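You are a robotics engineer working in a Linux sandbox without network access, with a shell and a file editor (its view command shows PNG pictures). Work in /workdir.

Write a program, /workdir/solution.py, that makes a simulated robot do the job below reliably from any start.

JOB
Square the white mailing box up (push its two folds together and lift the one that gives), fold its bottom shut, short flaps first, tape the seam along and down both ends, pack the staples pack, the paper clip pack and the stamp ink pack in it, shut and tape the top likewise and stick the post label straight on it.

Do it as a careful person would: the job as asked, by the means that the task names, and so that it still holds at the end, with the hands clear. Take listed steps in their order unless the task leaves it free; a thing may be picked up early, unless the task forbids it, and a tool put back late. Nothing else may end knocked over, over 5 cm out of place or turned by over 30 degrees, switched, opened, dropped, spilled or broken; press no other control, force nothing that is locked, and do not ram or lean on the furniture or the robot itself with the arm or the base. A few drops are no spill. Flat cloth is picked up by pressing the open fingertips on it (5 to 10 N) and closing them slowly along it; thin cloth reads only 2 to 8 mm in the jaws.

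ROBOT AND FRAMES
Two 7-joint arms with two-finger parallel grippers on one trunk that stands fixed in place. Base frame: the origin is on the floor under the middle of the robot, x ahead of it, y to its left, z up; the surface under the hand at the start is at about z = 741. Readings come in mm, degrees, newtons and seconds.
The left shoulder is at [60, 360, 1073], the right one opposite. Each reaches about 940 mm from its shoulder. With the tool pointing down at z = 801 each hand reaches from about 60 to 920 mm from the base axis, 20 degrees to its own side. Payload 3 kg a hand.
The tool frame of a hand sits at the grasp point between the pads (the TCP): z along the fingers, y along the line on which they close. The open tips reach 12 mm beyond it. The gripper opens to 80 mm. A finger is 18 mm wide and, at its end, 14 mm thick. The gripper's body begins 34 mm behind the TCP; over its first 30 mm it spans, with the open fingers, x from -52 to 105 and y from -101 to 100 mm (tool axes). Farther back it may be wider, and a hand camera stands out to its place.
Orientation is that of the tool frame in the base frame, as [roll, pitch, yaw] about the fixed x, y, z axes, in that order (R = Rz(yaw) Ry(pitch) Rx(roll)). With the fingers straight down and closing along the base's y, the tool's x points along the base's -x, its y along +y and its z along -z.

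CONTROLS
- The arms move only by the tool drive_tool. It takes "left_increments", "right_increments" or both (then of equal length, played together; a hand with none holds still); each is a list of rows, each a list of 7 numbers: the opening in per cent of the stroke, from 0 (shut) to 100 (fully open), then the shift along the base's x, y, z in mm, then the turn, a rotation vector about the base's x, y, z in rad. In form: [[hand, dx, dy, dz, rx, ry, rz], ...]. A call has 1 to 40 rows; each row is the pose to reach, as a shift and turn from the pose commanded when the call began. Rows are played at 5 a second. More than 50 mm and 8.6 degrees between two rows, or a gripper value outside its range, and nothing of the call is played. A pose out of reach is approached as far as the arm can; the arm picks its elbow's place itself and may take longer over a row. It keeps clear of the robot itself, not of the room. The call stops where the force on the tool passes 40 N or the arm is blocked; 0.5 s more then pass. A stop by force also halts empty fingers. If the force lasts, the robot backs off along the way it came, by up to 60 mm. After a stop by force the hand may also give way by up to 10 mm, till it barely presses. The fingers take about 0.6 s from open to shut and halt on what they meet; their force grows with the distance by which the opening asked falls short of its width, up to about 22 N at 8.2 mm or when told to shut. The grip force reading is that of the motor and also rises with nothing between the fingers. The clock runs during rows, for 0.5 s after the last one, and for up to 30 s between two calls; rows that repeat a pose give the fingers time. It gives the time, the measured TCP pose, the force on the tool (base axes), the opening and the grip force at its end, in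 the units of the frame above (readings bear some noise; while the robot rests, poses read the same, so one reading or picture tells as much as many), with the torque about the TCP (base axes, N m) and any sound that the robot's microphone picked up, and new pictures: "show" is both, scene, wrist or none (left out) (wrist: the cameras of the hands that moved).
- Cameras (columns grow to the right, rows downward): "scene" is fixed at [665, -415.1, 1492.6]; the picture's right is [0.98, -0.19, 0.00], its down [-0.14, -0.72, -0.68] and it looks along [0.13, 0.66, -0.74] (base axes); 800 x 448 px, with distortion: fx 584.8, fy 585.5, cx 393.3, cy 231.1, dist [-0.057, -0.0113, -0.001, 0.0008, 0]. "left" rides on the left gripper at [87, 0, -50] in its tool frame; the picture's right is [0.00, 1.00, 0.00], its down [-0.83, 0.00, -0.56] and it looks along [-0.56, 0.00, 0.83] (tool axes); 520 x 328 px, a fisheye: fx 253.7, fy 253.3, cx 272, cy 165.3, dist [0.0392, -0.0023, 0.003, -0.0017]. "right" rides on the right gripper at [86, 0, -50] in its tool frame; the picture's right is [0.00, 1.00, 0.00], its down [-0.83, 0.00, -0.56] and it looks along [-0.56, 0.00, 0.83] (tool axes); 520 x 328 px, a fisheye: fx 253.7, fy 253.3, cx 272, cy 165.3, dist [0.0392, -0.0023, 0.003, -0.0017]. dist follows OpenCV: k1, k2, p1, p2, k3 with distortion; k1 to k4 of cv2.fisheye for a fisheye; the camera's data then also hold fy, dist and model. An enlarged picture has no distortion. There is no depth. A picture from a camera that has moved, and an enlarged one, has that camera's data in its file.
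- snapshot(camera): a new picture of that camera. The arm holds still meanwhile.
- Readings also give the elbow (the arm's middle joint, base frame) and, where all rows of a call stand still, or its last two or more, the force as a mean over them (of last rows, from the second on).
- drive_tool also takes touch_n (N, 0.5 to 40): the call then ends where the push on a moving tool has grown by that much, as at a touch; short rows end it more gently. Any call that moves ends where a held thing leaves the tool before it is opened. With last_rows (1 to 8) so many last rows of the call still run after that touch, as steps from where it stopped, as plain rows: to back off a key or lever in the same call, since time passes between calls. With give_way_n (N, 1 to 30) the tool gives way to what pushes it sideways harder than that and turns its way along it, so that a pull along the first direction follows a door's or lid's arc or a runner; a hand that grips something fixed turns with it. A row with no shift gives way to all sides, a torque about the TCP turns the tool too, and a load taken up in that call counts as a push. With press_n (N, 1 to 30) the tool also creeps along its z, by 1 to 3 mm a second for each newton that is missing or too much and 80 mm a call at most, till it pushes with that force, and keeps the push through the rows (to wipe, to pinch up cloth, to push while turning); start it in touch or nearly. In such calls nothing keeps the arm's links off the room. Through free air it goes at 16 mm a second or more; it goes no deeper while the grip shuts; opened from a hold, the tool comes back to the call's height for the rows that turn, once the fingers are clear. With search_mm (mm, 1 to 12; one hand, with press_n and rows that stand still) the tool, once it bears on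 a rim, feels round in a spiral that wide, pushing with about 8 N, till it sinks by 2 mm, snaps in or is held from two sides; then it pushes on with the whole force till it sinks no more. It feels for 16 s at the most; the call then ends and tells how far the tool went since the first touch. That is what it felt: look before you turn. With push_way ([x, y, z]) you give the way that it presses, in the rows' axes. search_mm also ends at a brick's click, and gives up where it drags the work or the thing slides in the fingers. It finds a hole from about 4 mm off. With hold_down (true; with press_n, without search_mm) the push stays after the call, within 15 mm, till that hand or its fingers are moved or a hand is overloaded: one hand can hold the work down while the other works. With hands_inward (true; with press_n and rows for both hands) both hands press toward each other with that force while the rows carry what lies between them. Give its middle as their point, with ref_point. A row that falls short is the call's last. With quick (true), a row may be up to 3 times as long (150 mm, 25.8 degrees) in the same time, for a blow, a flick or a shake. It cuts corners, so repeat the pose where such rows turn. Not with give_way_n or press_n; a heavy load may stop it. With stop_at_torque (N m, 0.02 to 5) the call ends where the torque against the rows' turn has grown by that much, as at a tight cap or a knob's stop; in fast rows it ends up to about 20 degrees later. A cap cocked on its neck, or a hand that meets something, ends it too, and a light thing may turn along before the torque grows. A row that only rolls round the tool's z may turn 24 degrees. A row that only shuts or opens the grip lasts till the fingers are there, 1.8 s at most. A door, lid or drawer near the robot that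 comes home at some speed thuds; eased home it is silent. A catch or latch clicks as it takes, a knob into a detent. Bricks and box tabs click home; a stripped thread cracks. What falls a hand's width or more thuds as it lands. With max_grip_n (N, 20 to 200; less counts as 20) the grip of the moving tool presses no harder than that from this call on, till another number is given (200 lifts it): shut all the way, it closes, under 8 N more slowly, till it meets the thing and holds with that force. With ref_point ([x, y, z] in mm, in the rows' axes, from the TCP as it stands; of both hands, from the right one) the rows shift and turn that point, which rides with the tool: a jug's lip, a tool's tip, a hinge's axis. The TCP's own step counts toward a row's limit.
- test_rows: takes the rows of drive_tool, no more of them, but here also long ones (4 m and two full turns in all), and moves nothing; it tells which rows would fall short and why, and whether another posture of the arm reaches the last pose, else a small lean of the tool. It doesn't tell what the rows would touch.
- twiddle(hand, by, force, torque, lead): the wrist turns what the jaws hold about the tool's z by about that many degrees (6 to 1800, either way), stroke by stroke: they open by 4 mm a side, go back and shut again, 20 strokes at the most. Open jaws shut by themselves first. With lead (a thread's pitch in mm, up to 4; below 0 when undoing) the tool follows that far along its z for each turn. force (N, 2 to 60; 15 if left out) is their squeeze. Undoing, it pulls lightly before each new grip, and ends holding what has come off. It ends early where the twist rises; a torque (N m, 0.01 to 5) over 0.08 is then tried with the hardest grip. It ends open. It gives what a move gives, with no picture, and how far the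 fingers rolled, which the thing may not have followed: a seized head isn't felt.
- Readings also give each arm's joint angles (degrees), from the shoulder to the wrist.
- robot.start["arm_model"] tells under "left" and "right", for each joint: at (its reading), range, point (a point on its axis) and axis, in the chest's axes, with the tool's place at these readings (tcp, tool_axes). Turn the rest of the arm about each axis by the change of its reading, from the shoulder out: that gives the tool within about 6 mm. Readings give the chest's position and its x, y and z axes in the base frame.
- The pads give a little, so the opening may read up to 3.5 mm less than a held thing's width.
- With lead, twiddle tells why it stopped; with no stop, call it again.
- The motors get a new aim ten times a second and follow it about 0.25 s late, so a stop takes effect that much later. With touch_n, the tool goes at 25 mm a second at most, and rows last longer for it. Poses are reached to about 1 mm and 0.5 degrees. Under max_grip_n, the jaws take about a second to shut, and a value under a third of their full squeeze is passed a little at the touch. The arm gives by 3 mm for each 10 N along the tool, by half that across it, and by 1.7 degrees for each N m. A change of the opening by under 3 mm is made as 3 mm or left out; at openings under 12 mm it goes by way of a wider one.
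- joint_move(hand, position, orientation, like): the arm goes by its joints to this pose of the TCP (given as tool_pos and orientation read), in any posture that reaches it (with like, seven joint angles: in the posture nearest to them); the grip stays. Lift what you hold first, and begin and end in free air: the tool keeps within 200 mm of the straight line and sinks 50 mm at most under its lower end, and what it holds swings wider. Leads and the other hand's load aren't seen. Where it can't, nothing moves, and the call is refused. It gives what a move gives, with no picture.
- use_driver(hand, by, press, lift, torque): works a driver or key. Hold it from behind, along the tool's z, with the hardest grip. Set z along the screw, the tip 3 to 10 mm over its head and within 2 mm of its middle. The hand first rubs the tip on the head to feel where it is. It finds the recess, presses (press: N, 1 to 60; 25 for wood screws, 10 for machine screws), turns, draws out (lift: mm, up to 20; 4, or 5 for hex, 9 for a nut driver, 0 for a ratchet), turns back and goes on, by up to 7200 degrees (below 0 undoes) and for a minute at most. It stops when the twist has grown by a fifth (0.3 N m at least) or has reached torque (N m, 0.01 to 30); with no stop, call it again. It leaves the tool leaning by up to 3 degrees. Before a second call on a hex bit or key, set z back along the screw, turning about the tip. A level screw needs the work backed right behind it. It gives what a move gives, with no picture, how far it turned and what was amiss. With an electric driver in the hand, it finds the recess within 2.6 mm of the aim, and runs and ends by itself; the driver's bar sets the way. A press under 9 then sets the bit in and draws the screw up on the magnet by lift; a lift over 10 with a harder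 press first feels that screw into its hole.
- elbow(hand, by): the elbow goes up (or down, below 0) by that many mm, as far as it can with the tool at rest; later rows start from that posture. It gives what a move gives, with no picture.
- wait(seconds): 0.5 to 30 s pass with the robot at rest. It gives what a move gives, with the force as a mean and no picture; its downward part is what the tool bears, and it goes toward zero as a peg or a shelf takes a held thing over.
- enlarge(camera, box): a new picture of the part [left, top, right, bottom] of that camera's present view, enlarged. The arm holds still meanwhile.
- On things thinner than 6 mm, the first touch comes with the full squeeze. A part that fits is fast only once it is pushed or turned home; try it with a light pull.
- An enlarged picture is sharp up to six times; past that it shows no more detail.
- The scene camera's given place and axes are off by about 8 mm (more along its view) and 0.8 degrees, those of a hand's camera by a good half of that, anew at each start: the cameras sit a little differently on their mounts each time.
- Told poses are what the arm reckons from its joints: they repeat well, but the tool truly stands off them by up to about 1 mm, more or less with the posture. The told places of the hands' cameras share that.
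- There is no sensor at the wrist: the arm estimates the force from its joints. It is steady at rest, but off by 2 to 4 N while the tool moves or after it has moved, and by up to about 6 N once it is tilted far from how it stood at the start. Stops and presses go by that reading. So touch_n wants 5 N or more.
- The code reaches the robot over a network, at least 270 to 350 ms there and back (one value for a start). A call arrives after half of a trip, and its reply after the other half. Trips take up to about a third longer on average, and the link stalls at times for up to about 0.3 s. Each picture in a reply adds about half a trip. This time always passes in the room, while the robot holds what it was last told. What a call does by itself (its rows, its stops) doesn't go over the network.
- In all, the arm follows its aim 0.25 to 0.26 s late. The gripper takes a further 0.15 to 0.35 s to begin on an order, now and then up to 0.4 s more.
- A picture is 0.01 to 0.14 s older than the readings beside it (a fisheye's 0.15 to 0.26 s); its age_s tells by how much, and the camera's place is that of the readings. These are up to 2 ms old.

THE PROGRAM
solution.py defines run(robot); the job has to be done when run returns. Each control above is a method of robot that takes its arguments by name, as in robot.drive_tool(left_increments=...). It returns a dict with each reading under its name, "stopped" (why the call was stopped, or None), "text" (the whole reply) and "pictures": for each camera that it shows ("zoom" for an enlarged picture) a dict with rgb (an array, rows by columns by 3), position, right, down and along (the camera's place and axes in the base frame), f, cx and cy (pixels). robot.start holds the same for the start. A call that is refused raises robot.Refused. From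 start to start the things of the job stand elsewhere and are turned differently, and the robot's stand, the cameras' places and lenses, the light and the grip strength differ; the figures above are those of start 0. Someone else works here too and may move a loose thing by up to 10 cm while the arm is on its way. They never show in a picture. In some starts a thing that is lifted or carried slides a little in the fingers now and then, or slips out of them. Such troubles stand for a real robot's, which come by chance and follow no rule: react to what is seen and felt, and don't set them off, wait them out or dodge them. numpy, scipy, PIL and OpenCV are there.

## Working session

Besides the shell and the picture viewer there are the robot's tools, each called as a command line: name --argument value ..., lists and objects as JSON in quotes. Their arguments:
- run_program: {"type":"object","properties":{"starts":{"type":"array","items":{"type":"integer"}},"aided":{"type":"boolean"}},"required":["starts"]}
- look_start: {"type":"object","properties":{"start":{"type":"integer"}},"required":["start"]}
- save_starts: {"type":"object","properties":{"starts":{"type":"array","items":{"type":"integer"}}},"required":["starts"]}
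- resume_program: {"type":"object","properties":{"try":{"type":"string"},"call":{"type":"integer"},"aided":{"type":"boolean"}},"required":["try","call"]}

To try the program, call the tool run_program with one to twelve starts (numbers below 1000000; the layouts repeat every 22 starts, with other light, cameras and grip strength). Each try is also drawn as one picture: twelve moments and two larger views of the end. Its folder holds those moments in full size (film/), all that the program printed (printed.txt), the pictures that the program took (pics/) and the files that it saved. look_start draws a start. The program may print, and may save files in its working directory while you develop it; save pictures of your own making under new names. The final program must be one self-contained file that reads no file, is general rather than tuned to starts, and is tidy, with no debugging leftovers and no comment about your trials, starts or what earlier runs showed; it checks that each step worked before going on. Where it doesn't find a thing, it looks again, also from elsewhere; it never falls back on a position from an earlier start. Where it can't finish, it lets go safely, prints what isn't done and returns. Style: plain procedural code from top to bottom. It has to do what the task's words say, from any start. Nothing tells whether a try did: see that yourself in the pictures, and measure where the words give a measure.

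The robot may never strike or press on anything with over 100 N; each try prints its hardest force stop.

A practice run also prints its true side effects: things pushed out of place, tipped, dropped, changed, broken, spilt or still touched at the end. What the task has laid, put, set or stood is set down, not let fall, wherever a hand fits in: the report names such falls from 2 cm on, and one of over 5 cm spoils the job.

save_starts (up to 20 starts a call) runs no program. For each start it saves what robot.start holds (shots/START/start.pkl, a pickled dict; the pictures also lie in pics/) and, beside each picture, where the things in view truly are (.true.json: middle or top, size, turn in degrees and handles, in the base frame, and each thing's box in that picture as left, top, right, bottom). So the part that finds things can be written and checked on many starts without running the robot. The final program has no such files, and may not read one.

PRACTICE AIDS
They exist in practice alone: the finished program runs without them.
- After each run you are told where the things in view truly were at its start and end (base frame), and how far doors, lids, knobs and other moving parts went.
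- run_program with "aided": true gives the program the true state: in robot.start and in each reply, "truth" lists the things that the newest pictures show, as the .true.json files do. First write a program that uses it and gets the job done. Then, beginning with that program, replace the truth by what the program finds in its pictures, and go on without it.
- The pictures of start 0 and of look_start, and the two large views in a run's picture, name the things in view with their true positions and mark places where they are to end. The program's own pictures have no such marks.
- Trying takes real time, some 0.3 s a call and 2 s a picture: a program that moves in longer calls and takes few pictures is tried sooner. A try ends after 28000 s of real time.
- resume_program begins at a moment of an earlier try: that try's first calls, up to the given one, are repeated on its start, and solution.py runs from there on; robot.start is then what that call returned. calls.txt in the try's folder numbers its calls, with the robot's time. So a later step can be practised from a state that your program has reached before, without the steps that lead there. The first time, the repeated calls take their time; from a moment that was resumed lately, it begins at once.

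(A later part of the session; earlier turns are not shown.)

```bash
cd /workdir && sed -n 400,780p p/7job.py
```

```text
    st("hung %.1f" % (measured("right")[2, 3] - home[2, 3] + 29), ["right"])  # DEV
    go("right", *[shifted(T, longer * cos(12 * i) * Z) for i, T in enumerate(way[:-1])], step=8)
    release("right", 45)
    put("tape gun", home)
    go("right", way[-1])


def gun_way():
    return [shifted(GUN_HOLD, 100 * Z)] + [T @ GUN_HOLD for T in raising_way()]


def find_gun():
    """Find the gun; if it has fallen, see that it lies flat where the hand can raise it."""
    for attempt in range(4 * ("tape gun" in S["homes"])):
        F = look_for_fallen("right", "tape gun")
        table = S["at"]["table"][2, 3]
        flat = frame((*F[:2, 3], table + 29), level(F)[:3, :3])
        if close(F, flat, 8, 6) and room_for("right", "tape gun", [flat @ T for T in gun_way()], 60) > 5:
            put("tape gun", flat)
            break
        check(attempt < 3, "the tape gun does not lie flat")
        if abs(F[2, 2]) < 0.5:
            tip_over("right", "tape gun", frame((*at(F, (-104, 60, 0))[:2], table), rot(Z, heading(-F[:3, 2]))), 25, 88)
        else:
            swing_gun_home()
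    look_at("tape gun", ["right"])


def fetch_gun():
    way = approach("tape gun", {"right": gun_way()}, 60)["right"]
    S["homes"].setdefault("tape gun", S["at"]["tape gun"])
    go("right", *way[:2], step=20)
    check(abs(grip("right", 0) - 22) < 3, "the jaws missed the gun's handle")
    take("right", "tape gun", GUN_HOLD)
    go("right", *way[2:], step=15, turn=4)


def put_gun_back():
    home = S["homes"]["tape gun"]
    if not holds("right", "tape gun"):
        find_gun()
        if close(home, S["at"]["tape gun"], 30, 12):
            return
        fetch_gun()
    way = [home @ T @ S["held"]["right"][1] for T in raising_way()[::-1]]
    travel("right", way)
    go("right", *way, step=12, turn=4)
    release("right", 60)
    go("right", shifted(way[-1], 100 * Z))


def run_tape(top):
    """Run the gun up the far end, along the seam and down the near end, while the left hand holds the flaps down."""
    def legs():
        return [[F @ T @ S["held"]["right"][1] for T in leg] for leg in taping_way(top)]

    def roller():
        return inv(F) @ measured("right") @ inv(S["held"]["right"][1])

    def sticks(heard, dabs):
        """Whether the tape is heard to unroll, if need be after dabbing it on the end wall."""
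        for dab in dabs:
            if "rip" not in heard:
                heard = go("right", *[shifted(S["aim"]["right"], k * dab * F[:3, 0]) for k in (1, -1, -1, 0)], step=2 * dab)
                gs(F)  # DEV
        return "rip" in heard

    F = facing(S["at"]["box"])
    travel("right", sum(legs(), []), True)
    view("left", at(F, (HALF_L + 25, 0, top + 110)), heading(F[:3, 0]) - 15, 330, 32, False)
    take("right", "tape gun", seen_hold("right", "left"))
    if not close(GUN_HOLD, S["held"]["right"][1], 14, 12):
        put_gun_back()
        raise Trouble("the tape gun has slid in the jaws")
    gun_room = block(frame(top * Z), (55, -25, 100), (190, 25, 310))
    pressing = approach("box", {"left": holding_way(top)}, 60, facing, [gun_room])["left"]
    go("left", *pressing[:2], step=15)
    go("left", pressing[2], step=6)
    F = facing(S["at"]["box"])
    travel("right", sum(legs(), []))
    go("right", *legs()[0][:-1], step=15)
    heard = go("right", legs()[0][-1], step=3)
    gs(F)  # DEV
    F = F @ frame(np.clip(roller()[0, 3] - HALF_L - 15, -2, 4) * X)
    check(sticks(heard, (4, 8, 12, 16, 20)), "the tape did not take hold")
    heard = go("right", *legs()[1][:3], step=6)
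    gs(F)  # DEV
    if "rip" not in heard:
        sticks(go("right", legs()[1][1], step=6), (4, 8, 12))
    for T in legs()[1][3:-1]:
        go("right", T, step=6)
        gs(F)  # DEV
        check(width("right") < 24, "the gun's roller is caught")
    for attempt in range(3):
        above = roller()[2, 3] - top - 12.4
        if abs(above) > 1.5:
            take("right", "tape gun", inv(F @ shifted(roller(), -above * Z)) @ measured("right"))
            go("right", legs()[1][-2], step=3)
            gs(F)  # DEV
    onto, first, second, cut, away = legs()
    go("right", first[-1], step=6)
    gs(F)  # DEV
    go("left", pressing[3], step=8)
    grip("left", 80)
    go("left", *pressing[4:7])
    go("left", pressing[7], step=5)
    for T in second:
        go("right", T, step=6, turn=3)
        gs(F)  # DEV
    for T in cut:
        heard = go("right", T, turn=2)
        gs(F)  # DEV
        if "snap" in heard:
            break
    go("right", *away, step=10)
    go("left", pressing[6], pressing[5], step=10)


def tape_seam(top):
    if not holds("right", "tape gun"):
        find_gun()
        fetch_gun()
    run_tape(top)
    reform(long=90, short=90)
    carry_out("put the tape gun back", put_gun_back)
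    check(not holds("right", "tape gun"), "the tape gun is still in the hand")
    del S["homes"]["tape gun"]
    pics = expect(long=90, short=90, taped=True)
    F = facing(S["at"]["box"])
    shares = [coloured(pics, at(F, list(product(range(-104, 105, 8), (-8, 8), [top + 2]))), "tape")]
    for hand, (end, azimuth) in zip(HANDS if F[1, 3] > 0 else HANDS[::-1], ((1, -115), (-1, -30))):
        tab = at(F, list(product([end * (HALF_L + 4)], (-8, 8), top - np.arange(14, 43, 4))))
        view(hand, tab[0], heading(F[:3, 0]) + azimuth * SIDE[hand], 320, 44)
        pics += pictures([hand])
        shares.append(coloured(pics[-1:], tab, "tape"))
    log("tape", np.round(shares, 2), loud=not min(shares) > .9); record("tape", "box", pics)  # DEV
    if np.any(np.less(shares, (0.92, 0.7, 0.7))):
        reform(taped=False)
        raise Trouble("the tape does not lie all along the seam")


def turn_box_over():
    if S["form"]["stance"] == "standing":
        goal = facing(S["at"]["box"]) @ frame(23 * X)
        roll(78.5, 126, 114, -45, facing, goal)
        expect(goal, short=0, long=0, stance="on end", shear=180 - S["form"]["shear"], lower=90, taped=False)
    goal = S["at"]["box"] @ frame(-23 * X)
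    roll(78.5, 114, 75, -60, lambda F: F @ frame(-23 * X), goal)
    expect(goal, stance="upright")


def spread_long_flaps():
    ways = approach("box", spreading_ways(UPRIGHT, 108), 70, facing)
    move(part(ways, 1, 2), step=15)
    move(part(ways, 2, 9), step=8)
    wait(7)
    move(part(ways, 9), step=10)
    expect(long=-65)
    check(max(S["form"]["upper"][::2]) < -50, "a long flap does not stay open")


def find_pack(name):
    """Find a pack; if it has fallen and stands on end, lay it down."""
    if name not in S["homes"]:
        return look_at(name, ["left"])
    for attempt in range(3):
        look_for_fallen("left", name)
        reframe(name, 90)
        thickness, breadth, height = S["size"][name]
        if height < 68:
            return
        tip_over("left", name, level(S["at"][name]), thickness / 2, height - 10)
    raise Trouble("the %s does not lie down" % name)


def pick_pack(name):
    """Take a pack with the left hand, from the side and with the opening that leave most room."""
    find_pack(name)
    choices, rooms = [], []
    for turn, more in product(range(0, 360, 90), (0, 5, 10, 15, 20, -8, -15)):
        reframe(name, turn)
        F, size, hold = S["at"][name], S["size"][name], pack_hold(name, more)
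        if size[0] <= PACKS[name][0] and size[1] < 68:
            way = [hold @ frame(-70 * Z), hold]
            reach = posture("left", [F @ T for T in way])[1]
            for spare in (24, 16, 10):
                choices.append((F, size, way, min(80, size[1] + spare)))
                clear = hand_clearance(way, choices[-1][3], [F], solids(name, "table", "board"))[0]
                rooms.append(min(reach, 10, 4 * reach - 6) - abs(more) / 2 + spare / 4 + min(clear, 0))
    F, size, way, opening = choices[np.argmax(rooms)]
    log("hold", np.argmax(rooms), size, np.array(rooms)[::3].round())  # DEV
    S["size"][name] = size
    put(name, F)
    above, on = approach(name, {"left": way}, opening)["left"]
    S["homes"].setdefault(name, S["at"][name])
    go("left", above, on, step=15)
    check(abs(grip("left", size[1] - 5) - size[1]) < 3.8, "the jaws missed the " + name)
    st(name, ["left"])  # DEV
    take("left", name, way[-1])
    S["first sight"] = seen_hold("left", "left")
    go("left", shifted(on, 15 * Z), shifted(above, 20 * Z), step=15)


def set_pack_down(way):
    """Lower the left hand's pack through its poses, or till it stands on something, and let go of it."""
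    name, hold = S["held"]["left"]
    way = [T @ hold for T in way]
    go("left", way[0], step=15)
    go("left", *way[1:], step=5, touch_n=10)
    st("down", ["left"])  # DEV
    top = at(measured("left") @ inv(hold), S["size"][name][2] * Z)[2] - S["at"]["table"][2, 3]
    check(top < UPRIGHT - 8, "the %s met something on its way down" % name)
    release("left", min(80, S["size"][name][1] + 14))
    go("left", shifted(S["aim"]["left"], 30 * Z), step=8)
    go("left", way[0])


def seen_in_box(name):
    """Whether the left camera shows a pack's colour inside the box."""
    inside = at(S["at"]["box"], [(x, y, 60) for x in range(-104, 105, 8) for y in range(-68, 69, 8)])
    pics = pictures(["left"])
    share = coloured(pics, inside, looks(name)[0][1])
    log(name, "share %.3f" % share, loud=not share > .05); record("stowed", name, pics)  # DEV
    if share > 0.02:
        S["solids"].pop(name, None)
    return share > 0.02


def stow(name):
    def way(hold):
        return stowing_way(name, np.clip(np.degrees(np.arcsin(hold[0, 2])) - STOWAGE[name][2], -15, 20))

    if name in S["homes"] and not holds("left", name):
        approach("box", {"left": [stowing_way(name)[0] @ pack_hold(name)]}, 80, lambda F: facing(F, 90))
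        if seen_in_box(name):
            return
    if not holds("left", name):
        pick_pack(name)
    hold = S["held"]["left"][1]
    approach("box", {"left": [T @ hold for T in way(hold)]}, S["grip"]["left"], lambda F: facing(F, 90))
    sight = seen_hold("left", "left")
    hold, S["first sight"] = hold @ inv(S["first sight"]) @ sight, sight
    take("left", name, hold)
    set_pack_down([facing(S["at"]["box"], 90) @ T for T in way(hold)])
    check(seen_in_box(name), "the %s is not seen in the box" % name)


def peel_label():
    look_at("label feeder", ["right"])
    way = approach("label feeder", {"right": peeling_way()}, 80)["right"]
    go("right", *way[:2], step=15)
    go("right", *way[2:], step=4)
    for opening in (80, 54, 27):
        grip("right", opening)
        go("right", way[-1] @ frame((40 - opening / 2) * Y), step=4)
    with suppress(Trouble):                       # the label may jerk at the jaws as they shut
        grip("right", 0)
    F = S["at"]["label feeder"]
    go("right", *[shifted(S["aim"]["right"], F[:3, :3] @ (-up / 3, 0, up)) for up in (18, 48, 108)], step=8)
    pics = pictures(["right"])
    record("peeled", None, pics)  # DEV
    check(not coloured(pics, at(F, list(product(range(40, 100, 4), range(-24, 25, 8), [0]))), "dark") < 0.6, "the label is still on its feeder")
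    take("right", "label", np.eye(4))


def stick_label(top):
    if not holds("right", "label"):
        park("left")
        peel_label()
    ways = approach("box", {"right": labelling_ways(top)["right"]}, 0, facing)
    go("right", *ways["right"], step=5)
    del S["held"]["right"]
    F = facing(S["at"]["box"])
    pin = placed(F, labelling_ways(top))["left"]
    grip("left", 50)
    travel("left", pin)
    go("left", *pin[1:], step=6)
    grip("right", 10)
    go("right", S["aim"]["right"] @ frame(-35 * Z), step=2)
    go("right", shifted(S["aim"]["right"], 60 * Z))
    go("left", pin[1], pin[0], step=10)
    put("label", F @ frame((0, LABEL_SIDE, top + 1)))


def smooth_label(top):
    way = approach("box", {"left": smoothing_way(top)}, 0, facing)["left"]
    go("left", *way, step=5)
    pics = look_at("box")
    check(locate("label", pics, enough=0.8 * ENOUGH), "the label is not seen on the box")
    face = at(S["at"]["label"], list(product(range(-44, 45, 2), range(-10, 23, 2), [0])))
    check(min(contrast(pic, face) for pic in pics) > 0.22, "the label's print is not seen on the box")
    label = inv(facing(S["at"]["box"])) @ S["at"]["label"]
    log("label", label[:3, 3], heading(label[:3, 0]), loud=True)  # DEV
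    check(abs(label[1, 0]) < sin(10), "the label is not straight")


def turn_for_taping(rim):
    turn_box(taping_place(rim + 1.5), rim, (0, 2))


def turn_for_packing():
    work = [("left", [T @ pack_hold(name) for T in stowing_way(name)], 70) for name in PACKS] + both(short_flap_ways(UPRIGHT, 155), 80)
    ends = [block(frame(side * HALF_L * Y), (-HALF_W, -2, 0), (HALF_W, 2, UPRIGHT + FLAP - 4)) for side in (-1, 1)]
    place = best_place(work, (-45, -35, -25, -15), 135, S["at"]["box"], local=ends)
    turn_box(place @ frame(R=rot(Z, 90)), UPRIGHT, (1, 3))
    park("right")


def back_off():
    """Draw both hands away from what they touch, the right one first."""
    for hand in HANDS[::-1]:
        here = measured(hand)
        ways = [[shifted(here, far * unit(d)) for far in (25, 50, 90)] for d in (Z, Z - 2 * here[:3, 2], Z + SIDE[hand] * Y, Z + X, Z - X)]
        free = [sum(clearance(hand, solve(hand, T, joints(hand))[0], solids())[0] for T in way) for way in ways]
        with suppress(Trouble):
            if hand not in S["held"]:
                grip(hand, max(S["grip"][hand], 30))
            if clearance(hand, joints(hand), solids())[0] < 40:
                go(hand, *ways[np.argmax(free)], step=10)


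def let_go():
    """Put down what the hands hold and bring them clear."""
    back_off()
    with suppress(Trouble):
        if holds("right", "tape gun"):
            put_gun_back()
        if "left" in S["held"]:
            name, hold = S["held"]["left"]
            way = [shifted(S["homes"][name], up * Z) for up in (100, 0)]
            travel("left", [T @ hold for T in way], True)
            set_pack_down(way)
    for hand in HANDS if "table" in S["at"] else ():
        with suppress(Trouble):
            park(hand)


STEPS = [("find the things", survey), ("slide the flat box clear", slide_flat_box), ("lift its fold", lift_fold),
         ("square it up", square_box), ("stand it bottom up", stand_box_up),
         ("fold the bottom's short flaps", fold_short_flaps, STANDING), ("turn it for taping", turn_for_taping, STANDING),
         ("fold the bottom's long flaps", fold_long_flaps, STANDING), ("tape the bottom", tape_seam, STANDING + 1.5),
         ("turn it over", turn_box_over), ("spread the top's long flaps", spread_long_flaps),
         ("turn it for packing", turn_for_packing), *[("pack the " + name, stow, name) for name in PACKS],
         ("fold the top's short flaps", fold_short_flaps, UPRIGHT), ("turn it back for taping", turn_for_taping, UPRIGHT),
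         ("fold the top's long flaps", fold_long_flaps, UPRIGHT), ("tape the top", tape_seam, UPRIGHT + 1.5),
         ("stick the label on", stick_label, UPRIGHT + 1.5), ("press the label down", smooth_label, UPRIGHT + 1.5)]


def carry_out(words, step, *arguments):
    """Do a step; where it goes wrong, back off, look at the box and try again."""
    for attempt in range(5):
        try:
            if attempt:
                back_off()
            if attempt and step is not survey:
                look_at("box")
                bring_box_back()
            step(*arguments)
            return True
        except (Trouble, S["robot"].Refused) as trouble:
            print("Could not %s: %s." % (words, trouble))
            dev_fail()  # DEV
    return False


def run(robot):
    begin(robot)
    for i, step in enumerate(STEPS):
        if dev_skip(i, step[0]):  # DEV
            continue  # DEV
        if not carry_out(*step):
            print("Not done:", "; ".join(step[0] for step in STEPS[i:]))
            break
    if dev_end():  # DEV
        return  # DEV
    let_go()
```

```bash
cd /workdir && cat p/3ways.py p/2kin.py
```

```text
def finger(hand, point, lean, spot, camera):
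    """A hand that leans out to its own side, with a spot of its own at a point (ahead, outward, up)."""
    out = SIDE[hand] * Y
    T = tool(0 * Z, -out * sin(lean) - Z * cos(lean), camera[0] * X + camera[1] * (out * cos(lean) - Z * sin(lean)))
    return shifted(T, np.multiply(point, [1, SIDE[hand], 1]) - at(T, spot))


def sliding_ways(aside, goal):
    """Both hands' fingertips drag the flat box aside and on to the goal; the origin lies under the wall that stays on the table."""
    stages = [(np.eye(4), up) for up in (80, 25, 0)] + [(between(aside, goal, t), 0) for t in np.linspace(0, 1, 6)] + [(goal, 80)]
    return {hand: [F @ finger(hand, (-70, out, up), 18, TIP, (0, -1)) for F, up in stages] for hand, out in zip(HANDS, (85, 140))}


def opening_ways():
    """Push the folds together and raise the right one, with the fingertips level with its crease: lower down they lock it."""
    def near(push, lean=0, up=1):
        return finger("left", (0, HALF_L - push + 18 * cos(lean), up), lean, TIP, (0, 1))

    def far(angle, push, up=1.3):
        return finger("right", (0, HALF_L + 150 * cos(angle) - push, up + 150 * sin(angle) - angle / 40), 0, TIP, (0, -1))

    stages = ((2, -10, 0), (2, 14.5, 0), (6, 14.5, 0), (12, 11, 0), (20, 7, 0), (30, 5, 0), (40, 4, 0), (50, 3, 6), (60, 2, 14),
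              (72, 1, 24), (60, 1, 14), (50, 0, 6), (40, 0, 0), (30, -1, 0), (22, -4, 0), (20, -15, 0))
    return {"left": [near(-10, 0, 80)] + [near(push, lean) for angle, push, lean in stages] + [near(-15, 0, 120)],
            "right": [far(2, -10, 80)] + [far(angle, push) for angle, push, lean in stages] + [far(20, -25, 100)]}


def corner(angle, out, up, lean=20):
    """The right jaws, 40 mm open, astride the upper fold of the lying tube whose side wall stands at that angle."""
    point = (0, HALF_L + 150 * cos(angle) + out - 37.6, 150 * sin(angle) + 6 + up)
    return finger("right", point, lean, (0, 20, 12), (-1, 0))


def squaring_ways(start):
    """Raise the side wall from its angle to upright against the left hand, then lean it over to its stop."""
    def near(push, lean, up=1):
        return finger("left", (0, HALF_L - push + 18 * cos(lean), up), lean, TIP, (0, 1))

    lean = np.clip(0.8 * start - 34, 0, 27)
    stages = [(start, 15, -4, lean, -6), (start, 0, -3, lean, 1)] + [k for k in (
        (30, -3, 1, 0, 2), (40, -4, 2, 0, 2), (50, -4, 2, 6, 2), (60, -3, 1, 14, 2), (70, -2, -2, 22, 2), (78, -2, -5, 27, 2),
        (84, -1, -7, 27, -6), (90, 0, -7.5, 27, -14)) if k[0] > start + 2]
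    over = ((100, 1, -7.5, 18), (110, 2, -6.5, 10), (120, 3, -5, 3), (130, 3, -3, 0), (138, 3, -3, 0),
            (130, 3, -1, 0), (120, 3, 0, 0), (110, 3, 1, 0), (100, 3, 3, 0), (95, 3, 45, 0))
    return {"left": [near(-6, lean, 70)] + [near(k[4], k[3]) for k in stages] + [near(-50, 27, 50), near(-190, 15, 210)],
            "right": [corner(start, 15, 60)] + [corner(*k[:3]) for k in stages] + [corner(*k) for k in over]}


def rolling_ways(half, before, after, first, shift=np.eye(4), turn=90):
    """Clamp the box between both hands and tip it away by the turn; the clamp's height goes from before to after."""
    def clamp(hand, t, out, up):
        T = turned(finger(hand, (0, half + out, 0), 75, TIP, (0, -1)), Y, first + t * turn, 0 * Z)
        return between(np.eye(4), shift, t) @ shifted(T, (before * cos(t * turn) + after * sin(t * turn) + up) * Z)

    stages = [(0, 50, 30), (0, 20, 0), (0, -5, 0)] + [(t, -5, 6) for t in np.linspace(0, 1, 16)] + [(1, -5, 0), (1, 20, 0), (1, 50, 40)]
    return {hand: [clamp(hand, *k) for k in stages] for hand in HANDS}


def short_flap_ways(rim, angle):
    """Each hand's inner finger folds a short flap in and on, down into the box, to that angle."""
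    points = ((-45, 100), (-25, 48), (0, 42), (15, 28), (24, 10), (26, -5), (26, -18), (20, -28), (35 * sin(angle), 35 * cos(angle)),
              (24, -24), (28, -5), (26, 20), (5, 90))
    return {hand: [finger(hand, (0, HALF_L + 1.5 - d, rim - 3.5 + h), 15, (0, -40 * SIDE[hand], 12), (-1, 0)) for d, h in points]
            for hand in HANDS}


def long_flap_ways(rim, start):
    """Push both long flaps from outside, from their angle down to shut, and let them rise again."""
    def push(hand, angle, r, off):
        point = (0, HALF_W + 1.5 - r * sin(angle) + off * cos(angle), rim + r * cos(angle) + off * sin(angle))
        return finger(hand, point, max(62, 12 - angle), (-9 if angle > -20 else 9, 0, 12), (0, -1))

    start = min(start, 20)
    stages = [(start, 50, 14)] + [(a, 50 - max(a, 0) / 9, 1.5 - max(a, 0) / 30) for a in range(-60, 91, 15) if a > start]
    stages += [(70, 42, 1.5), (50, 45, 1.5), (20, 50, 10), (20, 70, 50)]
    return {hand: [shifted(push(hand, *stages[0]), 50 * SIDE[hand] * Y)] + [push(hand, *k) for k in stages] for hand in HANDS}


def spreading_ways(rim, angle):
    """Pull both long flaps outward from inside, to that angle, and let them rise again."""
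    def pull(hand, a, r, off):
        return finger(hand, (0, HALF_W + 1.5 + r * sin(a) - off * cos(a), rim + r * cos(a) + off * sin(a)), 20 - a / 22, TIP, (0, 1))

    out = [(a, 48, 0) for a in np.linspace(15, angle, 7)]
    return {hand: [pull(hand, *k) for k in [(0, 105, 20), (0, 48, 20)] + out + out[-2:0:-1] + [(10, 105, 0)]] for hand in HANDS}


def flap_holds(rim, side, angle):
    """For both turns of the hand: the jaws come over the free edge of the flap on that side and bring it upright."""
    half, hinge = (HALF_L, rim - 3.5) if side % 2 else (HALF_W, rim)
    wall, slope = frame(R=rot(Z, 90 * side + 180)), 0.85 * angle
    return [[wall @ finger("left", (0, half + 1.5 - r * sin(a), hinge + r * cos(a)), -a, 0 * Z, (camera, 0))
             for a, r in ((slope, 110), (slope, 60), (slope * 2 / 3, 60), (slope / 3, 60), (0, 60))] for camera in (-1, 1)]


def holding_way(top):
    """The left hand on the shut flaps: first astride the seam, then at the left edge."""
    points = ((-50, 0, 85), (-50, 0, 50), (-50, 0, -12), (-50, 0, 30), (-75, 130, 45))
    astride = [tool(np.add(p, (top + 13.4) * Z), rot(Y, -10) @ -Z, -X) for p in points]
    return astride + [finger("left", (0, y, top + h), 42, TIP, (0, 1)) for y, h in ((150, 50), (70, 20), (70, -8))]


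def raising_way():
    """The gun's poses from lying to hanging. Its head stays on the table at first, or its weight would turn it in the jaws."""
    stages = [(a, 0) for a in range(0, 61, 10)] + [(60, 20), (60, 100)]
    return [frame((175 * (cos(a) - 1), 0, 8 * sin(a) + 28 * (cos(a) - 1) + up), rot(Y, a)) for a, up in stages]


def swinging_way(F, camera, lean=0, roll=0, steepest=60):
    """The hand comes to the end of the lying gun's handle and goes up with it, while the gun turns between the pads."""
    ahead = unit(F[:3, 0] * (1, 1, 0))
    upright = tool(at(F, (-278, 33, 0)), -Z, camera * np.cross(F[:3, 1], Z))
    grasp = tool(upright[:3, 3], F[2, 1] * F[:3, 1] - Z, upright[:3, 0]) @ frame(R=rot(Y, lean) @ rot(X, roll))
    return [grasp @ frame(-90 * Z)] + [shifted(between(grasp, upright, a / steepest), (290 - 290 * cos(a) + 29 * sin(a)) * ahead
                                               + (290 * sin(a) + 29 * cos(a) - 29) * Z) for a in range(0, steepest + 1, 12)]


def gun_at(x, z, tilt):
    """The hanging gun with its roller in the seam's plane."""
    u = X * sin(tilt) - Z * cos(tilt)
    return frame((x, 0, z), np.column_stack([u, np.cross(-Y, u), -Y]))


def taping_way(top):
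    """The gun's poses: to the far end, up it and onto the seam, on and down the near end, into the cut, and away."""
    end = HALF_L + 3
    onto = [(end + 24, 90, 5), (end + 28, 15, 5), (end + 28, -42, 5), (end + 7, -42, 5)]
    first = [(end + 4.5, -33, 4), (end + 4.5, -14, 3), (end + 6, -6, 2), (end + 7, 5, 0), (end + 4.5, 11, 0), (end - 7, 12.5, 0),
             (end - 20, 7, 0), (45, 7, -4)]
    second = [(-40, 7, 6), (10 - end, 7.5, 8)]
    second += [(-end - r * cos(a), r * sin(a), t) for a, r, t in ((90, 8, 14), (67, 10, 30), (45, 13, 48), (22, 15, 64), (0, 16, 75))]
    second += [(-end - 15, -12, 75), (-end - 9, -15, 75), (-end - 8, -41, 75), (-end - 5, -41, 78), (-end - 7, -41, 60), (-end - 6, -41, 45)]
    cut = [(-end - 6, -41, t) for t in (39, 35, 31)]
    away = [(-end - 35, -41, 40), (-end - 35, 40, 20)]
    return [[gun_at(x, top + z, tilt) for x, z, tilt in leg] for leg in (onto, first, second, cut, away)]


def pack_hold(name, more=0):
    """The left hand on a pack, from the middle of its foot; it may lean more than it will in the box."""
    (end, z, inset, lean), (length, breadth, height) = STOWAGE[name], S["size"][name]
    return tool((inset - np.sign(inset) * length / 2, 0, height - 4), rot(Y, -lean - more) @ -Z, X)


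def stowing_way(name, more=0):
    """A pack's poses on its way down into the box, till its lowest edge stands."""
    (end, z, inset, lean), (length, breadth, height) = STOWAGE[name], S["size"][name]
    T = frame((end + np.sign(inset) * length / 2 - height / 2 * sin(more), 0, z + length / 2 * abs(sin(more))), rot(Y, more))
    return [shifted(T, up * Z) for up in (195 - z, 108 - z, 12, 0)]


def tipping_way(half, height, turn):
    """The shut fingers push a standing thing over its far edge, along x."""
    arc = [half * X + rot(Y, a) @ (-2 * half, 0, height) for a in (0, 15, 30, 42)]
    points = [arc[0] + (-12, 0, 70), arc[0] - 12 * X, *arc, arc[-1] + (-30, 0, 70)]
    return [tool(p + (-9 - 5 * abs(sin(turn)), 0, 12), -Z, rot(Z, turn) @ X) for p in points]


def label_pinch(x, z, slope, ahead=0):
    """The right jaws, one above the other, pointing along x and down; the point lies so far ahead of their tips."""
    T = tool(0 * Z, rot(Y, slope) @ X, -Y)
    return shifted(T, (x, 0, z) - at(T, (0, 0, 12 + ahead)))


def peeling_way():
    """The open jaws' lower finger goes under the label's free end and bends it up along its arc."""
    pinch = label_pinch(0, 0, 55, -14) @ frame(-40 * Y)
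    under = shifted(pinch, -12 * Z)
    return [under @ frame((0, -16, -85)), under @ frame(-28 * Z), under] + [shifted(pinch, 33 * (X - rot(Y, a) @ X)) for a in (0, 16, 32)]


def labelling_ways(top):
    """The right hand lays the label from its far end back, the left one pins that end down."""
    spot = frame((0, LABEL_SIDE, top))
    lay = [spot @ label_pinch(49 - 66 * cos(a), 66 * sin(a), 50, 16.5) for a in range(60, -1, -10)]
    pin = spot @ frame((33, 18, 0), rot(Z, -20)) @ finger("left", (0, 0, 0), 35, (9, -32, 12), (0, 1))
    return {"left": [shifted(pin, d) for d in ((0, 60, 45), 15 * Z, -7 * Z)], "right": [shifted(lay[0], 50 * Z)] + lay}


def smoothing_way(top):
    """The shut left fingers press the label on, from end to end."""
    points = [(33, 40)] + [(x, h) for x in (33, 0, -33) for h in (12, -4, 12)] + [(-33, 60)]
    return [finger("left", (x, LABEL_SIDE + 8, top + h), 20, TIP, (0, 1)) for x, h in points]


def chain(hand, Q):
    """Tool poses, joint points and joint axes for rows of joint angles (degrees)."""
    m = S["model"][hand]
    Q = np.radians(np.atleast_2d(Q) - m["at"])
    R, t = np.tile(np.eye(3), (len(Q), 1, 1)), np.tile(np.array(S["chest"], float), (len(Q), 1))
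    points, axes = [], []
    for p, a, angle in zip(np.array(m["point"], float), map(unit, m["axis"]), Q.T[:, :, None, None]):
        points.append(R @ p + t)
        axes.append(R @ a)
        K = np.cross(np.eye(3), a)
        R = R @ (np.eye(3) + np.sin(angle) * K + (1 - np.cos(angle)) * (K @ K))
        t = points[-1] - R @ p
    T = np.tile(np.eye(4), (len(Q), 1, 1))
    T[:, :3, :3], T[:, :3, 3] = R, t
    return T @ tool(m["tcp"], m["tool_axes"][2], m["tool_axes"][0]), np.stack(points, 1), np.stack(axes, 1)


def solve(hand, goal, Q, rounds=4):
    """Joint angles for a tool pose, by least steps from each row of Q, and by how much they miss it."""
    low, high = np.array(S["model"][hand]["range"]).T
    Q = np.atleast_2d(Q).astype(float)
    for i in range(rounds + 1):
        T, points, axes = chain(hand, Q)
        miss = np.hstack([(goal[..., :3, 3] - T[:, :3, 3]) / 300, rotvec(goal[..., :3, :3] @ T[:, :3, :3].transpose(0, 2, 1))])
        size = np.linalg.norm(miss, axis=1)
        if i == rounds:
            return Q, size * 300
        Jt = np.concatenate([np.cross(axes, T[:, None, :3, 3] - points) / 300, axes], 2)
        step = Jt @ np.linalg.solve(Jt.transpose(0, 2, 1) @ Jt + 0.003 * np.eye(6), miss[..., None])
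        Q = np.clip(Q + np.degrees(step[..., 0]) * np.minimum(1, 0.4 / (size + 1e-9))[:, None], low, high)


HAND_BALLS = np.array([(0, y, z, r) for y in (-80, -40, 0, 40, 80) for z, r in ((-56, 22), (-88, 27))]
                      + [(-38, 0, -62, 19), (93, 0, -65, 22), (55, 0, -85, 15), (0, 0, -135, 48), (0, 0, -195, 50),
                         (0, 0, -250, 50)], float)
LOAD_BALLS = {"tape gun": [(0, 0, 0, 32), (-40, 15, 0, 38), (-106, 60, 0, 60), (-230, 33, 0, 20), (-280, 33, 0, 20)],
              "label": [(0, 0, 55, 45)], **{name: [(0, 0, 17, 42)] for name in PACKS}}


def hand_balls(opening):
    return np.vstack([HAND_BALLS, [(0, s * (opening / 2 + y), z, r) for s in (-1, 1) for y, z, r in ((7, 2, 10), (12, -22, 14))]])


def balls(hand, Q):
    """The arm, its hand and the hand's load as balls: their middles for each row of Q, and their radii."""
    T, points, axes = chain(hand, Q)
    name, hold = S["held"].get(hand, (None, None))
    own = np.vstack([hand_balls(S["grip"][hand])] + [(*at(inv(hold), middle), r) for *middle, r in LOAD_BALLS.get(name, [])])
    elbow, wrist, along = points[:, 3], points[:, 5], axes[:, 4]
    along = along * np.sign(np.sum(along * (wrist - elbow), 1, keepdims=True))
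    lobe = -SIDE[hand] * axes[:, 5]
    arm = [elbow + 52 * axes[:, 3], elbow - 52 * axes[:, 3], points[:, 2], (points[:, 1] + points[:, 2]) / 2]
    arm += [wrist - back * along + out * lobe for back, out in ((300, 0), (220, 0), (165, 55), (85, 85), (0, 80), (0, 0))]
    middles = np.concatenate([np.stack(arm, 1), own[:, :3] @ T[:, :3, :3].transpose(0, 2, 1) + T[:, None, :3, 3]], 1)
    return middles, np.r_[60, 60, 60, 60, 60, 60, 52, 46, 58, 58, own[:, 3]]


def block(T, low, high):
    """A cuboid, as the frame at its middle and its half sizes."""
    return T @ frame(np.add(low, high) / 2), np.subtract(high, low) / 2


def distance(P, blocks):
    """From each point to the nearest of the blocks; below zero inside one."""
    least = np.full(np.shape(P)[:-1], 1e3)
    for T, half in blocks:
        d = np.abs(at(inv(T), P)) - half
        least = np.minimum(least, np.linalg.norm(np.maximum(d, 0), axis=-1) + np.minimum(d.max(-1), 0))
    return least


def solids(*without):
    return [b for name, blocks in S["solids"].items() if name not in without for b in blocks]


def clearance(hand, Q, blocks):
    """For each row of Q, the least distance to the blocks and to the other arm."""
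    other = HANDS[hand == "left"]
    (P, r), (P2, r2) = balls(hand, Q), balls(other, joints(other))
    apart = (cdist(P.reshape(-1, 3), P2[0]) - r2).min(1).reshape(len(P), -1) - 10
    return (np.minimum(distance(P, blocks), apart) - r).min(1)


def hand_clearance(way, opening, places, blocks):
    """For each place of a way, how near the hand comes to the blocks."""
    own = hand_balls(opening)
    P = np.array([at(T, own[:, :3]) for T in way])
    return (distance(np.array([at(F, P) for F in places]), blocks) - own[:, 3]).min((1, 2))


def joints(hand):
    return np.array(S["last"][hand + "_joint angles"], float)


def postures(hand, way, places, blocks, count, local=()):
    """For each place of a way (and of local blocks), joint angles to begin with and the room that the arm keeps along it."""
    low, high = np.array(S["model"][hand]["range"]).T
    share = np.random.default_rng(0).uniform([.3, .55, .25, .4, .15, .25, .1], [.7, .85, .75, .75, .85, .7, .9], (count - 1, 7))
    Q = np.tile(np.vstack([joints(hand), low + (high - low) * share]), (len(places), 1))
    F = np.repeat(places, count, axis=0)
    first = Q = solve(hand, F @ way[0], Q, 30)[0]
    room = np.full(len(Q), 1e3)
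    for T in pieces([way[:1] + way], 60, 12)[0]:
        Q, miss = solve(hand, F @ T, Q, 3)
        P, r = balls(hand, Q)
        P = P[:, :10]
        apart = np.minimum(distance(P, blocks), distance((P - F[:, None, :3, 3]) @ F[:, :3, :3], local)) - r[:10]
        room = np.minimum.reduce([room, np.minimum(Q - low, high - Q).min(1), Q[:, 3] - 27, np.where(miss > 1, -miss, 1e3),
                                  apart.min(1) / 2.5])
    return first.reshape(-1, count, 7), room.reshape(-1, count)


def posture(hand, way, keep_off=()):
    """The joint angles at the first pose from which the arm follows the way with most room, and that room."""
    (first,), (room,) = postures(hand, way, [np.eye(4)], [*solids("wings"), *keep_off], 80)
    worth = np.minimum(room, 15 + 0.3 * (np.minimum(room, 35) - 15)) + np.clip(clearance(hand, first, []), -10, 20) / 3
    shoulder, elbow, wrist = chain(hand, first)[1].transpose(1, 0, 2)[1:6:2]
    across = np.cross(Z, wrist - shoulder) * SIDE[hand]
    elbow_out = np.sum((elbow - shoulder) * across, 1) / np.linalg.norm(across, axis=1)
    best = np.argmax(worth + np.minimum(elbow_out, 0) / 20 - 0.02 * np.linalg.norm(first - joints(hand), axis=1))
    return first[best], room[best]


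def route(hand, goal, seed=0):
    """Joint angles to pass on a clear way to the goal."""
    low, high = np.array(S["model"][hand]["range"]).T
    here = joints(hand)
    rng = np.random.default_rng(seed)
    t = np.linspace(0, 1, 14)[:, None]
    ends = clearance(hand, [here, goal], solids()).min()

    def worth(vias):
        stops = np.concatenate([np.tile(here, (len(vias), 1, 1)), vias, np.tile(goal, (len(vias), 1, 1))], 1)
        Q = (stops[:, :-1, None] + t * np.diff(stops, axis=1)[:, :, None]).reshape(-1, 7)
        free = clearance(hand, Q, solids()).reshape(len(vias), -1)
        path = chain(hand, Q)[0][:, :3, 3].reshape(len(vias), -1, 3)
        length = np.linalg.norm(np.diff(stops, axis=1), axis=2).sum(1) + np.linalg.norm(np.diff(path, axis=1), axis=2).sum(1) / 2
        return -np.mean(np.maximum(50 - free, 0)**2, 1) - 30 * np.maximum(25 - free.min(1), 0) - 0.3 * length, free.min(1)

    def raised(q):
        T, out = chain(hand, q)[0][0], Y if hand == "left" else -Y
        steps = (0 * Z, 80 * Z, 180 * Z, 280 * Z, 150 * (Z - X), 100 * Z + 150 * out)
        return [solve(hand, shifted(T, d), q, 10)[0][0] for d in steps]

    vias = here + np.array([[1 / 3], [2 / 3]]) * (goal - here)
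    if not seed and worth(vias[None])[1][0] > min(35, ends - 1):
        return [goal]
    tries = np.clip([vias] + [[a, b] for b in raised(goal) for a in raised(here)], low + 5, high - 5)
    for spread in (16, 8, 0):
        score, free = worth(tries)
        best = np.argmax(score + seed * rng.normal(0, 30, len(score)))
        vias = tries[best]
        tries = np.clip(vias + rng.normal(0, spread, (40, 2, 7)) * np.linspace(0, 1, 40)[:, None, None], low + 5, high - 5)
    log("route", hand, "free %.0f ends %.0f" % (free[best], ends), loud=free[best] < 8)  # DEV
    check(free[best] >= min(10, ends - 2), "no clear way for the %s arm" % hand)
    return [*vias, goal]


def park(hand):
    """Bring a hand out of the way; the tape gun stays hanging, over its place."""
    if holds(hand, "tape gun"):
        return travel(hand, [S["at"]["tape gun"] @ raising_way()[-1] @ GUN_HOLD])
    table = S["at"]["table"]
    x, y, z = at(inv(table), rot(Z, heading(S["at"].get("box", frame(X))[:3, 3])) @ (470, 350 * SIDE[hand], 0))
    travel(hand, [tool(at(table, (x, min(y, -170), 320)), -Z, -X)])


def travel(hand, way, other_idle=False, keep_off=()):
    """Bring the hand through free air to the first pose of a way, in a posture that suits the rest of it."""
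    goal, room = posture(hand, way, keep_off)
    if other_idle and clearance(hand, goal, [])[0] < 15:
        park(HANDS[hand == "left"])
        goal, room = posture(hand, way, keep_off)
    log("travel", hand, goal, "room %.0f" % room, loud=room < 8)  # DEV
    check(room >= -3 and clearance(hand, goal, [])[0] >= -12, "the %s arm cannot reach its work" % hand)
    for seed in range(4):
        try:
            for stop in route(hand, goal, seed):
                here = joints(hand)
                far = np.max(np.abs(stop - here) / ([50] * 6 + [75 if hand in S["held"] else 150]))
                for q in np.linspace(here, stop, int(far) + 2)[1:] if far > 0.06 else []:
                    T = chain(hand, q)[0][0]
                    angles = Rotation.from_matrix(T[:3, :3]).as_euler("xyz", degrees=True)
                    reply = S["robot"].joint_move(hand=hand, position=T[:3, 3].tolist(), orientation=angles.tolist(), like=q.tolist())
                    S["aim"][hand] = T
                    check(not note(reply)["stopped"], reply["stopped"])
            return go(hand, way[0])
        except S["robot"].Refused as e:
            print("refused", e, q)  # DEV
    raise Trouble("no clear way for the %s arm" % hand)
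```

```bash
cd /workdir && cat gf.py; ls runs | tail -14; grep -n "" runs/075_start50/log.txt | tail -90 | cut -c1-220
```

```text
import re,glob,sys
for r in sys.argv[1:]:
  for f in sorted(glob.glob('/workdir/runs/%03d_*/log.txt'%int(r))):
    out=[];cur=None
    for l in open(f):
        m=re.search(r'gun cmd \[(.*?)\] is \[(.*?)\] F \[(.*?)\]',l)
        if m:
            c,i,F=[list(map(float,g.split())) for g in m.groups()]
            if c[0]>115 and (cur is None or last<100): cur=[]; out.append(cur); cur.append("T" if c[2]<100 else "B")
            last=c[0]; s="".join(w[0].upper() for w in re.findall(r'\b(rip|snap)',l))
            if c[0]>118: cur.append("%.1f%s"%(i[0]-c[0],s))
            elif c[0]>100: cur.append(s or ".")
            elif c[0]>-105: cur.append("z%.1f%s"%(i[2]-c[2],s))
            else: cur[-1]+=s.lower() or "."
    print(f[-12:-8],"   |   ".join(" ".join(c) for c in out))
074_start57
074_start59
075_start27
075_start32
075_start36
075_start45
075_start47
075_start50
075_start51
075_start55
075_start57
075_start59
075_start60
075_start61
295:569 !! travel right [-62.9  64.6  61.3 150.4 156.4  49.1 -55.1] room 6
296:569  route right free 50 ends 50
297:575 !! travel left [ -2.5  80.4 -20.5  37.3  92.8 133.6  68.8] room -238
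298:575  ile "solution.py", line 1406, in bring_box_back
299:    roll(113 if turn or stance == "lying" else 78.5, height, height, 0, lambda F: facing(F, turn), facing(home, turn), 0)
300:    ~~~~^^^^^^^^^^^^^^^^^^^^^^^^^^^^^^^^^^^^^^^^^^^^^^^^^^^^^^^^^^^^^^^^^^^^^^^^^^^^^^^^^^^^^^^^^^^^^^^^^^^^^^^^^^^^^^^^^
301:  File "solution.py", line 1383, in roll
302:    approach("box", rolling_ways(half, before, after, first, inv(base(S["at"]["box"])) @ goal, turn), 60, base)
303:    ~~~~~~~~^^^^^^^^^^^^^^^^^^^^^^^^^^^^^^^^^^^^^^^^^^^^^^^^^^^^^^^^^^^^^^^^^^^^^^^^^^^^^^^^^^^^^^^^^^^^^^^^^^^
304:  File "solution.py", line 1193, in approach
305:    travel(hand, placed(base(before), ways)[hand], i == 0, [(base(before) @ T, half) for T, half in keep_off])
306:    ~~~~~~^^^^^^^^^^^^^^^^^^^^^^^^^^^^^^^^^^^^^^^^^^^^^^^^^^^^^^^^^^^^^^^^^^^^^^^^^^^^^^^^^^^^^^^^^^^^^^^^^^^^
307:  File "solution.py", line 394, in travel
308:    check(room >= -3 and clearance(hand, goal, [])[0] >= -12, "the %s arm cannot reach its work" % hand)
309:    ~~~~~^^^^^^^^^^^^^^^^^^^^^^^^^^^^^^^^^^^^^^^^^^^^^^^^^^^^^^^^^^^^^^^^^^^^^^^^^^^^^^^^^^^^^^^^^^^^^^^
310:  File "solution.py", line 35, in check
311:    raise Trouble(complaint)
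312:<run_path>.Trouble: the left arm cannot reach its work
313:
314:575  at call 575 L [ 562.9  103.9 1064. ] F[-0.9  1.   0.7] w59.8 R [ 482.6 -138.5  831.7] F[-1.9 -0.8 -2.9] w59.8 
315:578  babof=90 fbof=90 lbof=90 rbof=90 batf=-62 ftf=-64 baw=92 rw=88
316:579  travel left [ 21.3   1.7   5.  118.2   2.8  57.  -40.6] room 31
317:581  travel right [-90.5  13.9 114.  126.5 -12.5  56.6 -28.2] room 48
318:581  route right free 49 ends 50
319:589    locate box rec 75 0.71 moved [-0.   0.1 -0. ] err [-0.8  0.3 -0.8 -0.3] [ 87. -63.   0. -63.   0.] [ 0.  0.  0. -1.  0.]
320:589 !! travel left [ 17.5  74.4   2.1  18.2   9.9  95.8 -36.6] room -13
321:589    File "solution.py", line 1997, in carry_out
322:    step(*arguments)
323:    ~~~~^^^^^^^^^^^^
324:  File "solution.py", line 1458, in fold_short_flaps
325:    ways = approach("box", short_flap_ways(rim, 155), 80, lambda F: facing(F, 90))
326:  File "solution.py", line 1193, in approach
327:    travel(hand, placed(base(before), ways)[hand], i == 0, [(base(before) @ T, half) for T, half in keep_off])
328:    ~~~~~~^^^^^^^^^^^^^^^^^^^^^^^^^^^^^^^^^^^^^^^^^^^^^^^^^^^^^^^^^^^^^^^^^^^^^^^^^^^^^^^^^^^^^^^^^^^^^^^^^^^^
329:  File "solution.py", line 394, in travel
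330:    check(room >= -3 and clearance(hand, goal, [])[0] >= -12, "the %s arm cannot reach its work" % hand)
331:    ~~~~~^^^^^^^^^^^^^^^^^^^^^^^^^^^^^^^^^^^^^^^^^^^^^^^^^^^^^^^^^^^^^^^^^^^^^^^^^^^^^^^^^^^^^^^^^^^^^^^
332:  File "solution.py", line 35, in check
333:    raise Trouble(complaint)
334:<run_path>.Trouble: the left arm cannot reach its work
335:
336:589  at call 589 L [ 563.   104.1 1064.1] F[-2.1  0.7 -0.1] w80.1 R [ 546.5 -170.7 1064.2] F[ 0.3  0.7 -0.4] w80.1 taken
337:592  babof=90 fbof=90 rbof=90 batf=-62 ftf=-64 baw=92 lw=88 rw=88
338:592  travel left [ 21.3   1.7   5.  118.3   2.8  57.  -40.6] room 31
339:593  travel right [-89.6  14.5 113.2 126.4 -13.2  56.7 -27.7] room 48
340:596    locate box rec 77 0.72 moved [-0.1  0.   0. ] err [-0.8  0.4 -0.8 -0.3] [ 87. -63.   0. -63.   0.] [ 0.  0.  0. -1.  0.]
341:596  travel right [ 24.4  -6.    3.5 154.8   7.5  16.4  76.3] room 19
342:596  route right free 44 ends 44
343:602 !! travel left [ 17.5  74.3   2.1  18.3   9.9  95.8 -36.6] room -13
344:602    File "solution.py", line 1997, in carry_out
345:    step(*arguments)
346:    ~~~~^^^^^^^^^^^^
347:  File "solution.py", line 1458, in fold_short_flaps
348:    ways = approach("box", short_flap_ways(rim, 155), 80, lambda F: facing(F, 90))
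349:  File "solution.py", line 1193, in approach
350:    travel(hand, placed(base(before), ways)[hand], i == 0, [(base(before) @ T, half) for T, half in keep_off])
351:    ~~~~~~^^^^^^^^^^^^^^^^^^^^^^^^^^^^^^^^^^^^^^^^^^^^^^^^^^^^^^^^^^^^^^^^^^^^^^^^^^^^^^^^^^^^^^^^^^^^^^^^^^^^
352:  File "solution.py", line 394, in travel
353:    check(room >= -3 and clearance(hand, goal, [])[0] >= -12, "the %s arm cannot reach its work" % hand)
354:    ~~~~~^^^^^^^^^^^^^^^^^^^^^^^^^^^^^^^^^^^^^^^^^^^^^^^^^^^^^^^^^^^^^^^^^^^^^^^^^^^^^^^^^^^^^^^^^^^^^^^
355:  File "solution.py", line 35, in check
356:    raise Trouble(complaint)
357:<run_path>.Trouble: the left arm cannot reach its work
358:
359:602  at call 602 L [ 563.   104.1 1064. ] F[-1.4  1.3  0.8] w80.1 R [ 465.  -150.3  932.5] F[-0.6 -0.7 -0.6] w80.1 
360:605  babof=90 fbof=90 rbof=90 batf=-62 ftf=-64 baw=92 lw=88 rw=88
361:605  travel left [ 21.3   1.6   5.  118.3   2.8  57.  -40.6] room 31
362:606  travel right [ 25.   -5.5  -4.4 126.8   2.5  55.6 -39.3] room 47
363:610    locate box rec 79 0.71 moved [-0. -0.  0.] err [-0.9  0.4 -0.8 -0.3] [ 87. -63.   0. -63.   0.] [-0.  1. -0. -1.  0.]
364:610  travel right [ 30.9  -6.1  -3.4 154.9   5.3  16.4  77.8] room 19
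365:612 !! travel left [ 17.6  74.3   2.1  18.3   9.9  95.8 -36.6] room -13
366:612    File "solution.py", line 1997, in carry_out
367:    step(*arguments)
368:    ~~~~^^^^^^^^^^^^
369:  File "solution.py", line 1458, in fold_short_flaps
370:    ways = approach("box", short_flap_ways(rim, 155), 80, lambda F: facing(F, 90))
371:  File "solution.py", line 1193, in approach
372:    travel(hand, placed(base(before), ways)[hand], i == 0, [(base(before) @ T, half) for T, half in keep_off])
373:    ~~~~~~^^^^^^^^^^^^^^^^^^^^^^^^^^^^^^^^^^^^^^^^^^^^^^^^^^^^^^^^^^^^^^^^^^^^^^^^^^^^^^^^^^^^^^^^^^^^^^^^^^^^
374:  File "solution.py", line 394, in travel
375:    check(room >= -3 and clearance(hand, goal, [])[0] >= -12, "the %s arm cannot reach its work" % hand)
376:    ~~~~~^^^^^^^^^^^^^^^^^^^^^^^^^^^^^^^^^^^^^^^^^^^^^^^^^^^^^^^^^^^^^^^^^^^^^^^^^^^^^^^^^^^^^^^^^^^^^^^
377:  File "solution.py", line 35, in check
378:    raise Trouble(complaint)
379:<run_path>.Trouble: the left arm cannot reach its work
380:
381:612  at call 612 L [ 563.   104.1 1064.1] F[-1.5 -0.1  1.2] w80.1 R [ 465.2 -150.8  932.4] F[-0.9 -0.9  0.2] w80.1 
382:615  babof=90 fbof=90 rbof=90 batf=-62 ftf=-64 baw=92 lw=88 rw=88
383:615  travel left [-22.1 -20.8  26.  141.4  10.6  57.9  -3.3] room 33
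384:617  travel right [ 62.3 -51.6 -57.  145.5 -43.   74.4  32.8] room 29
```

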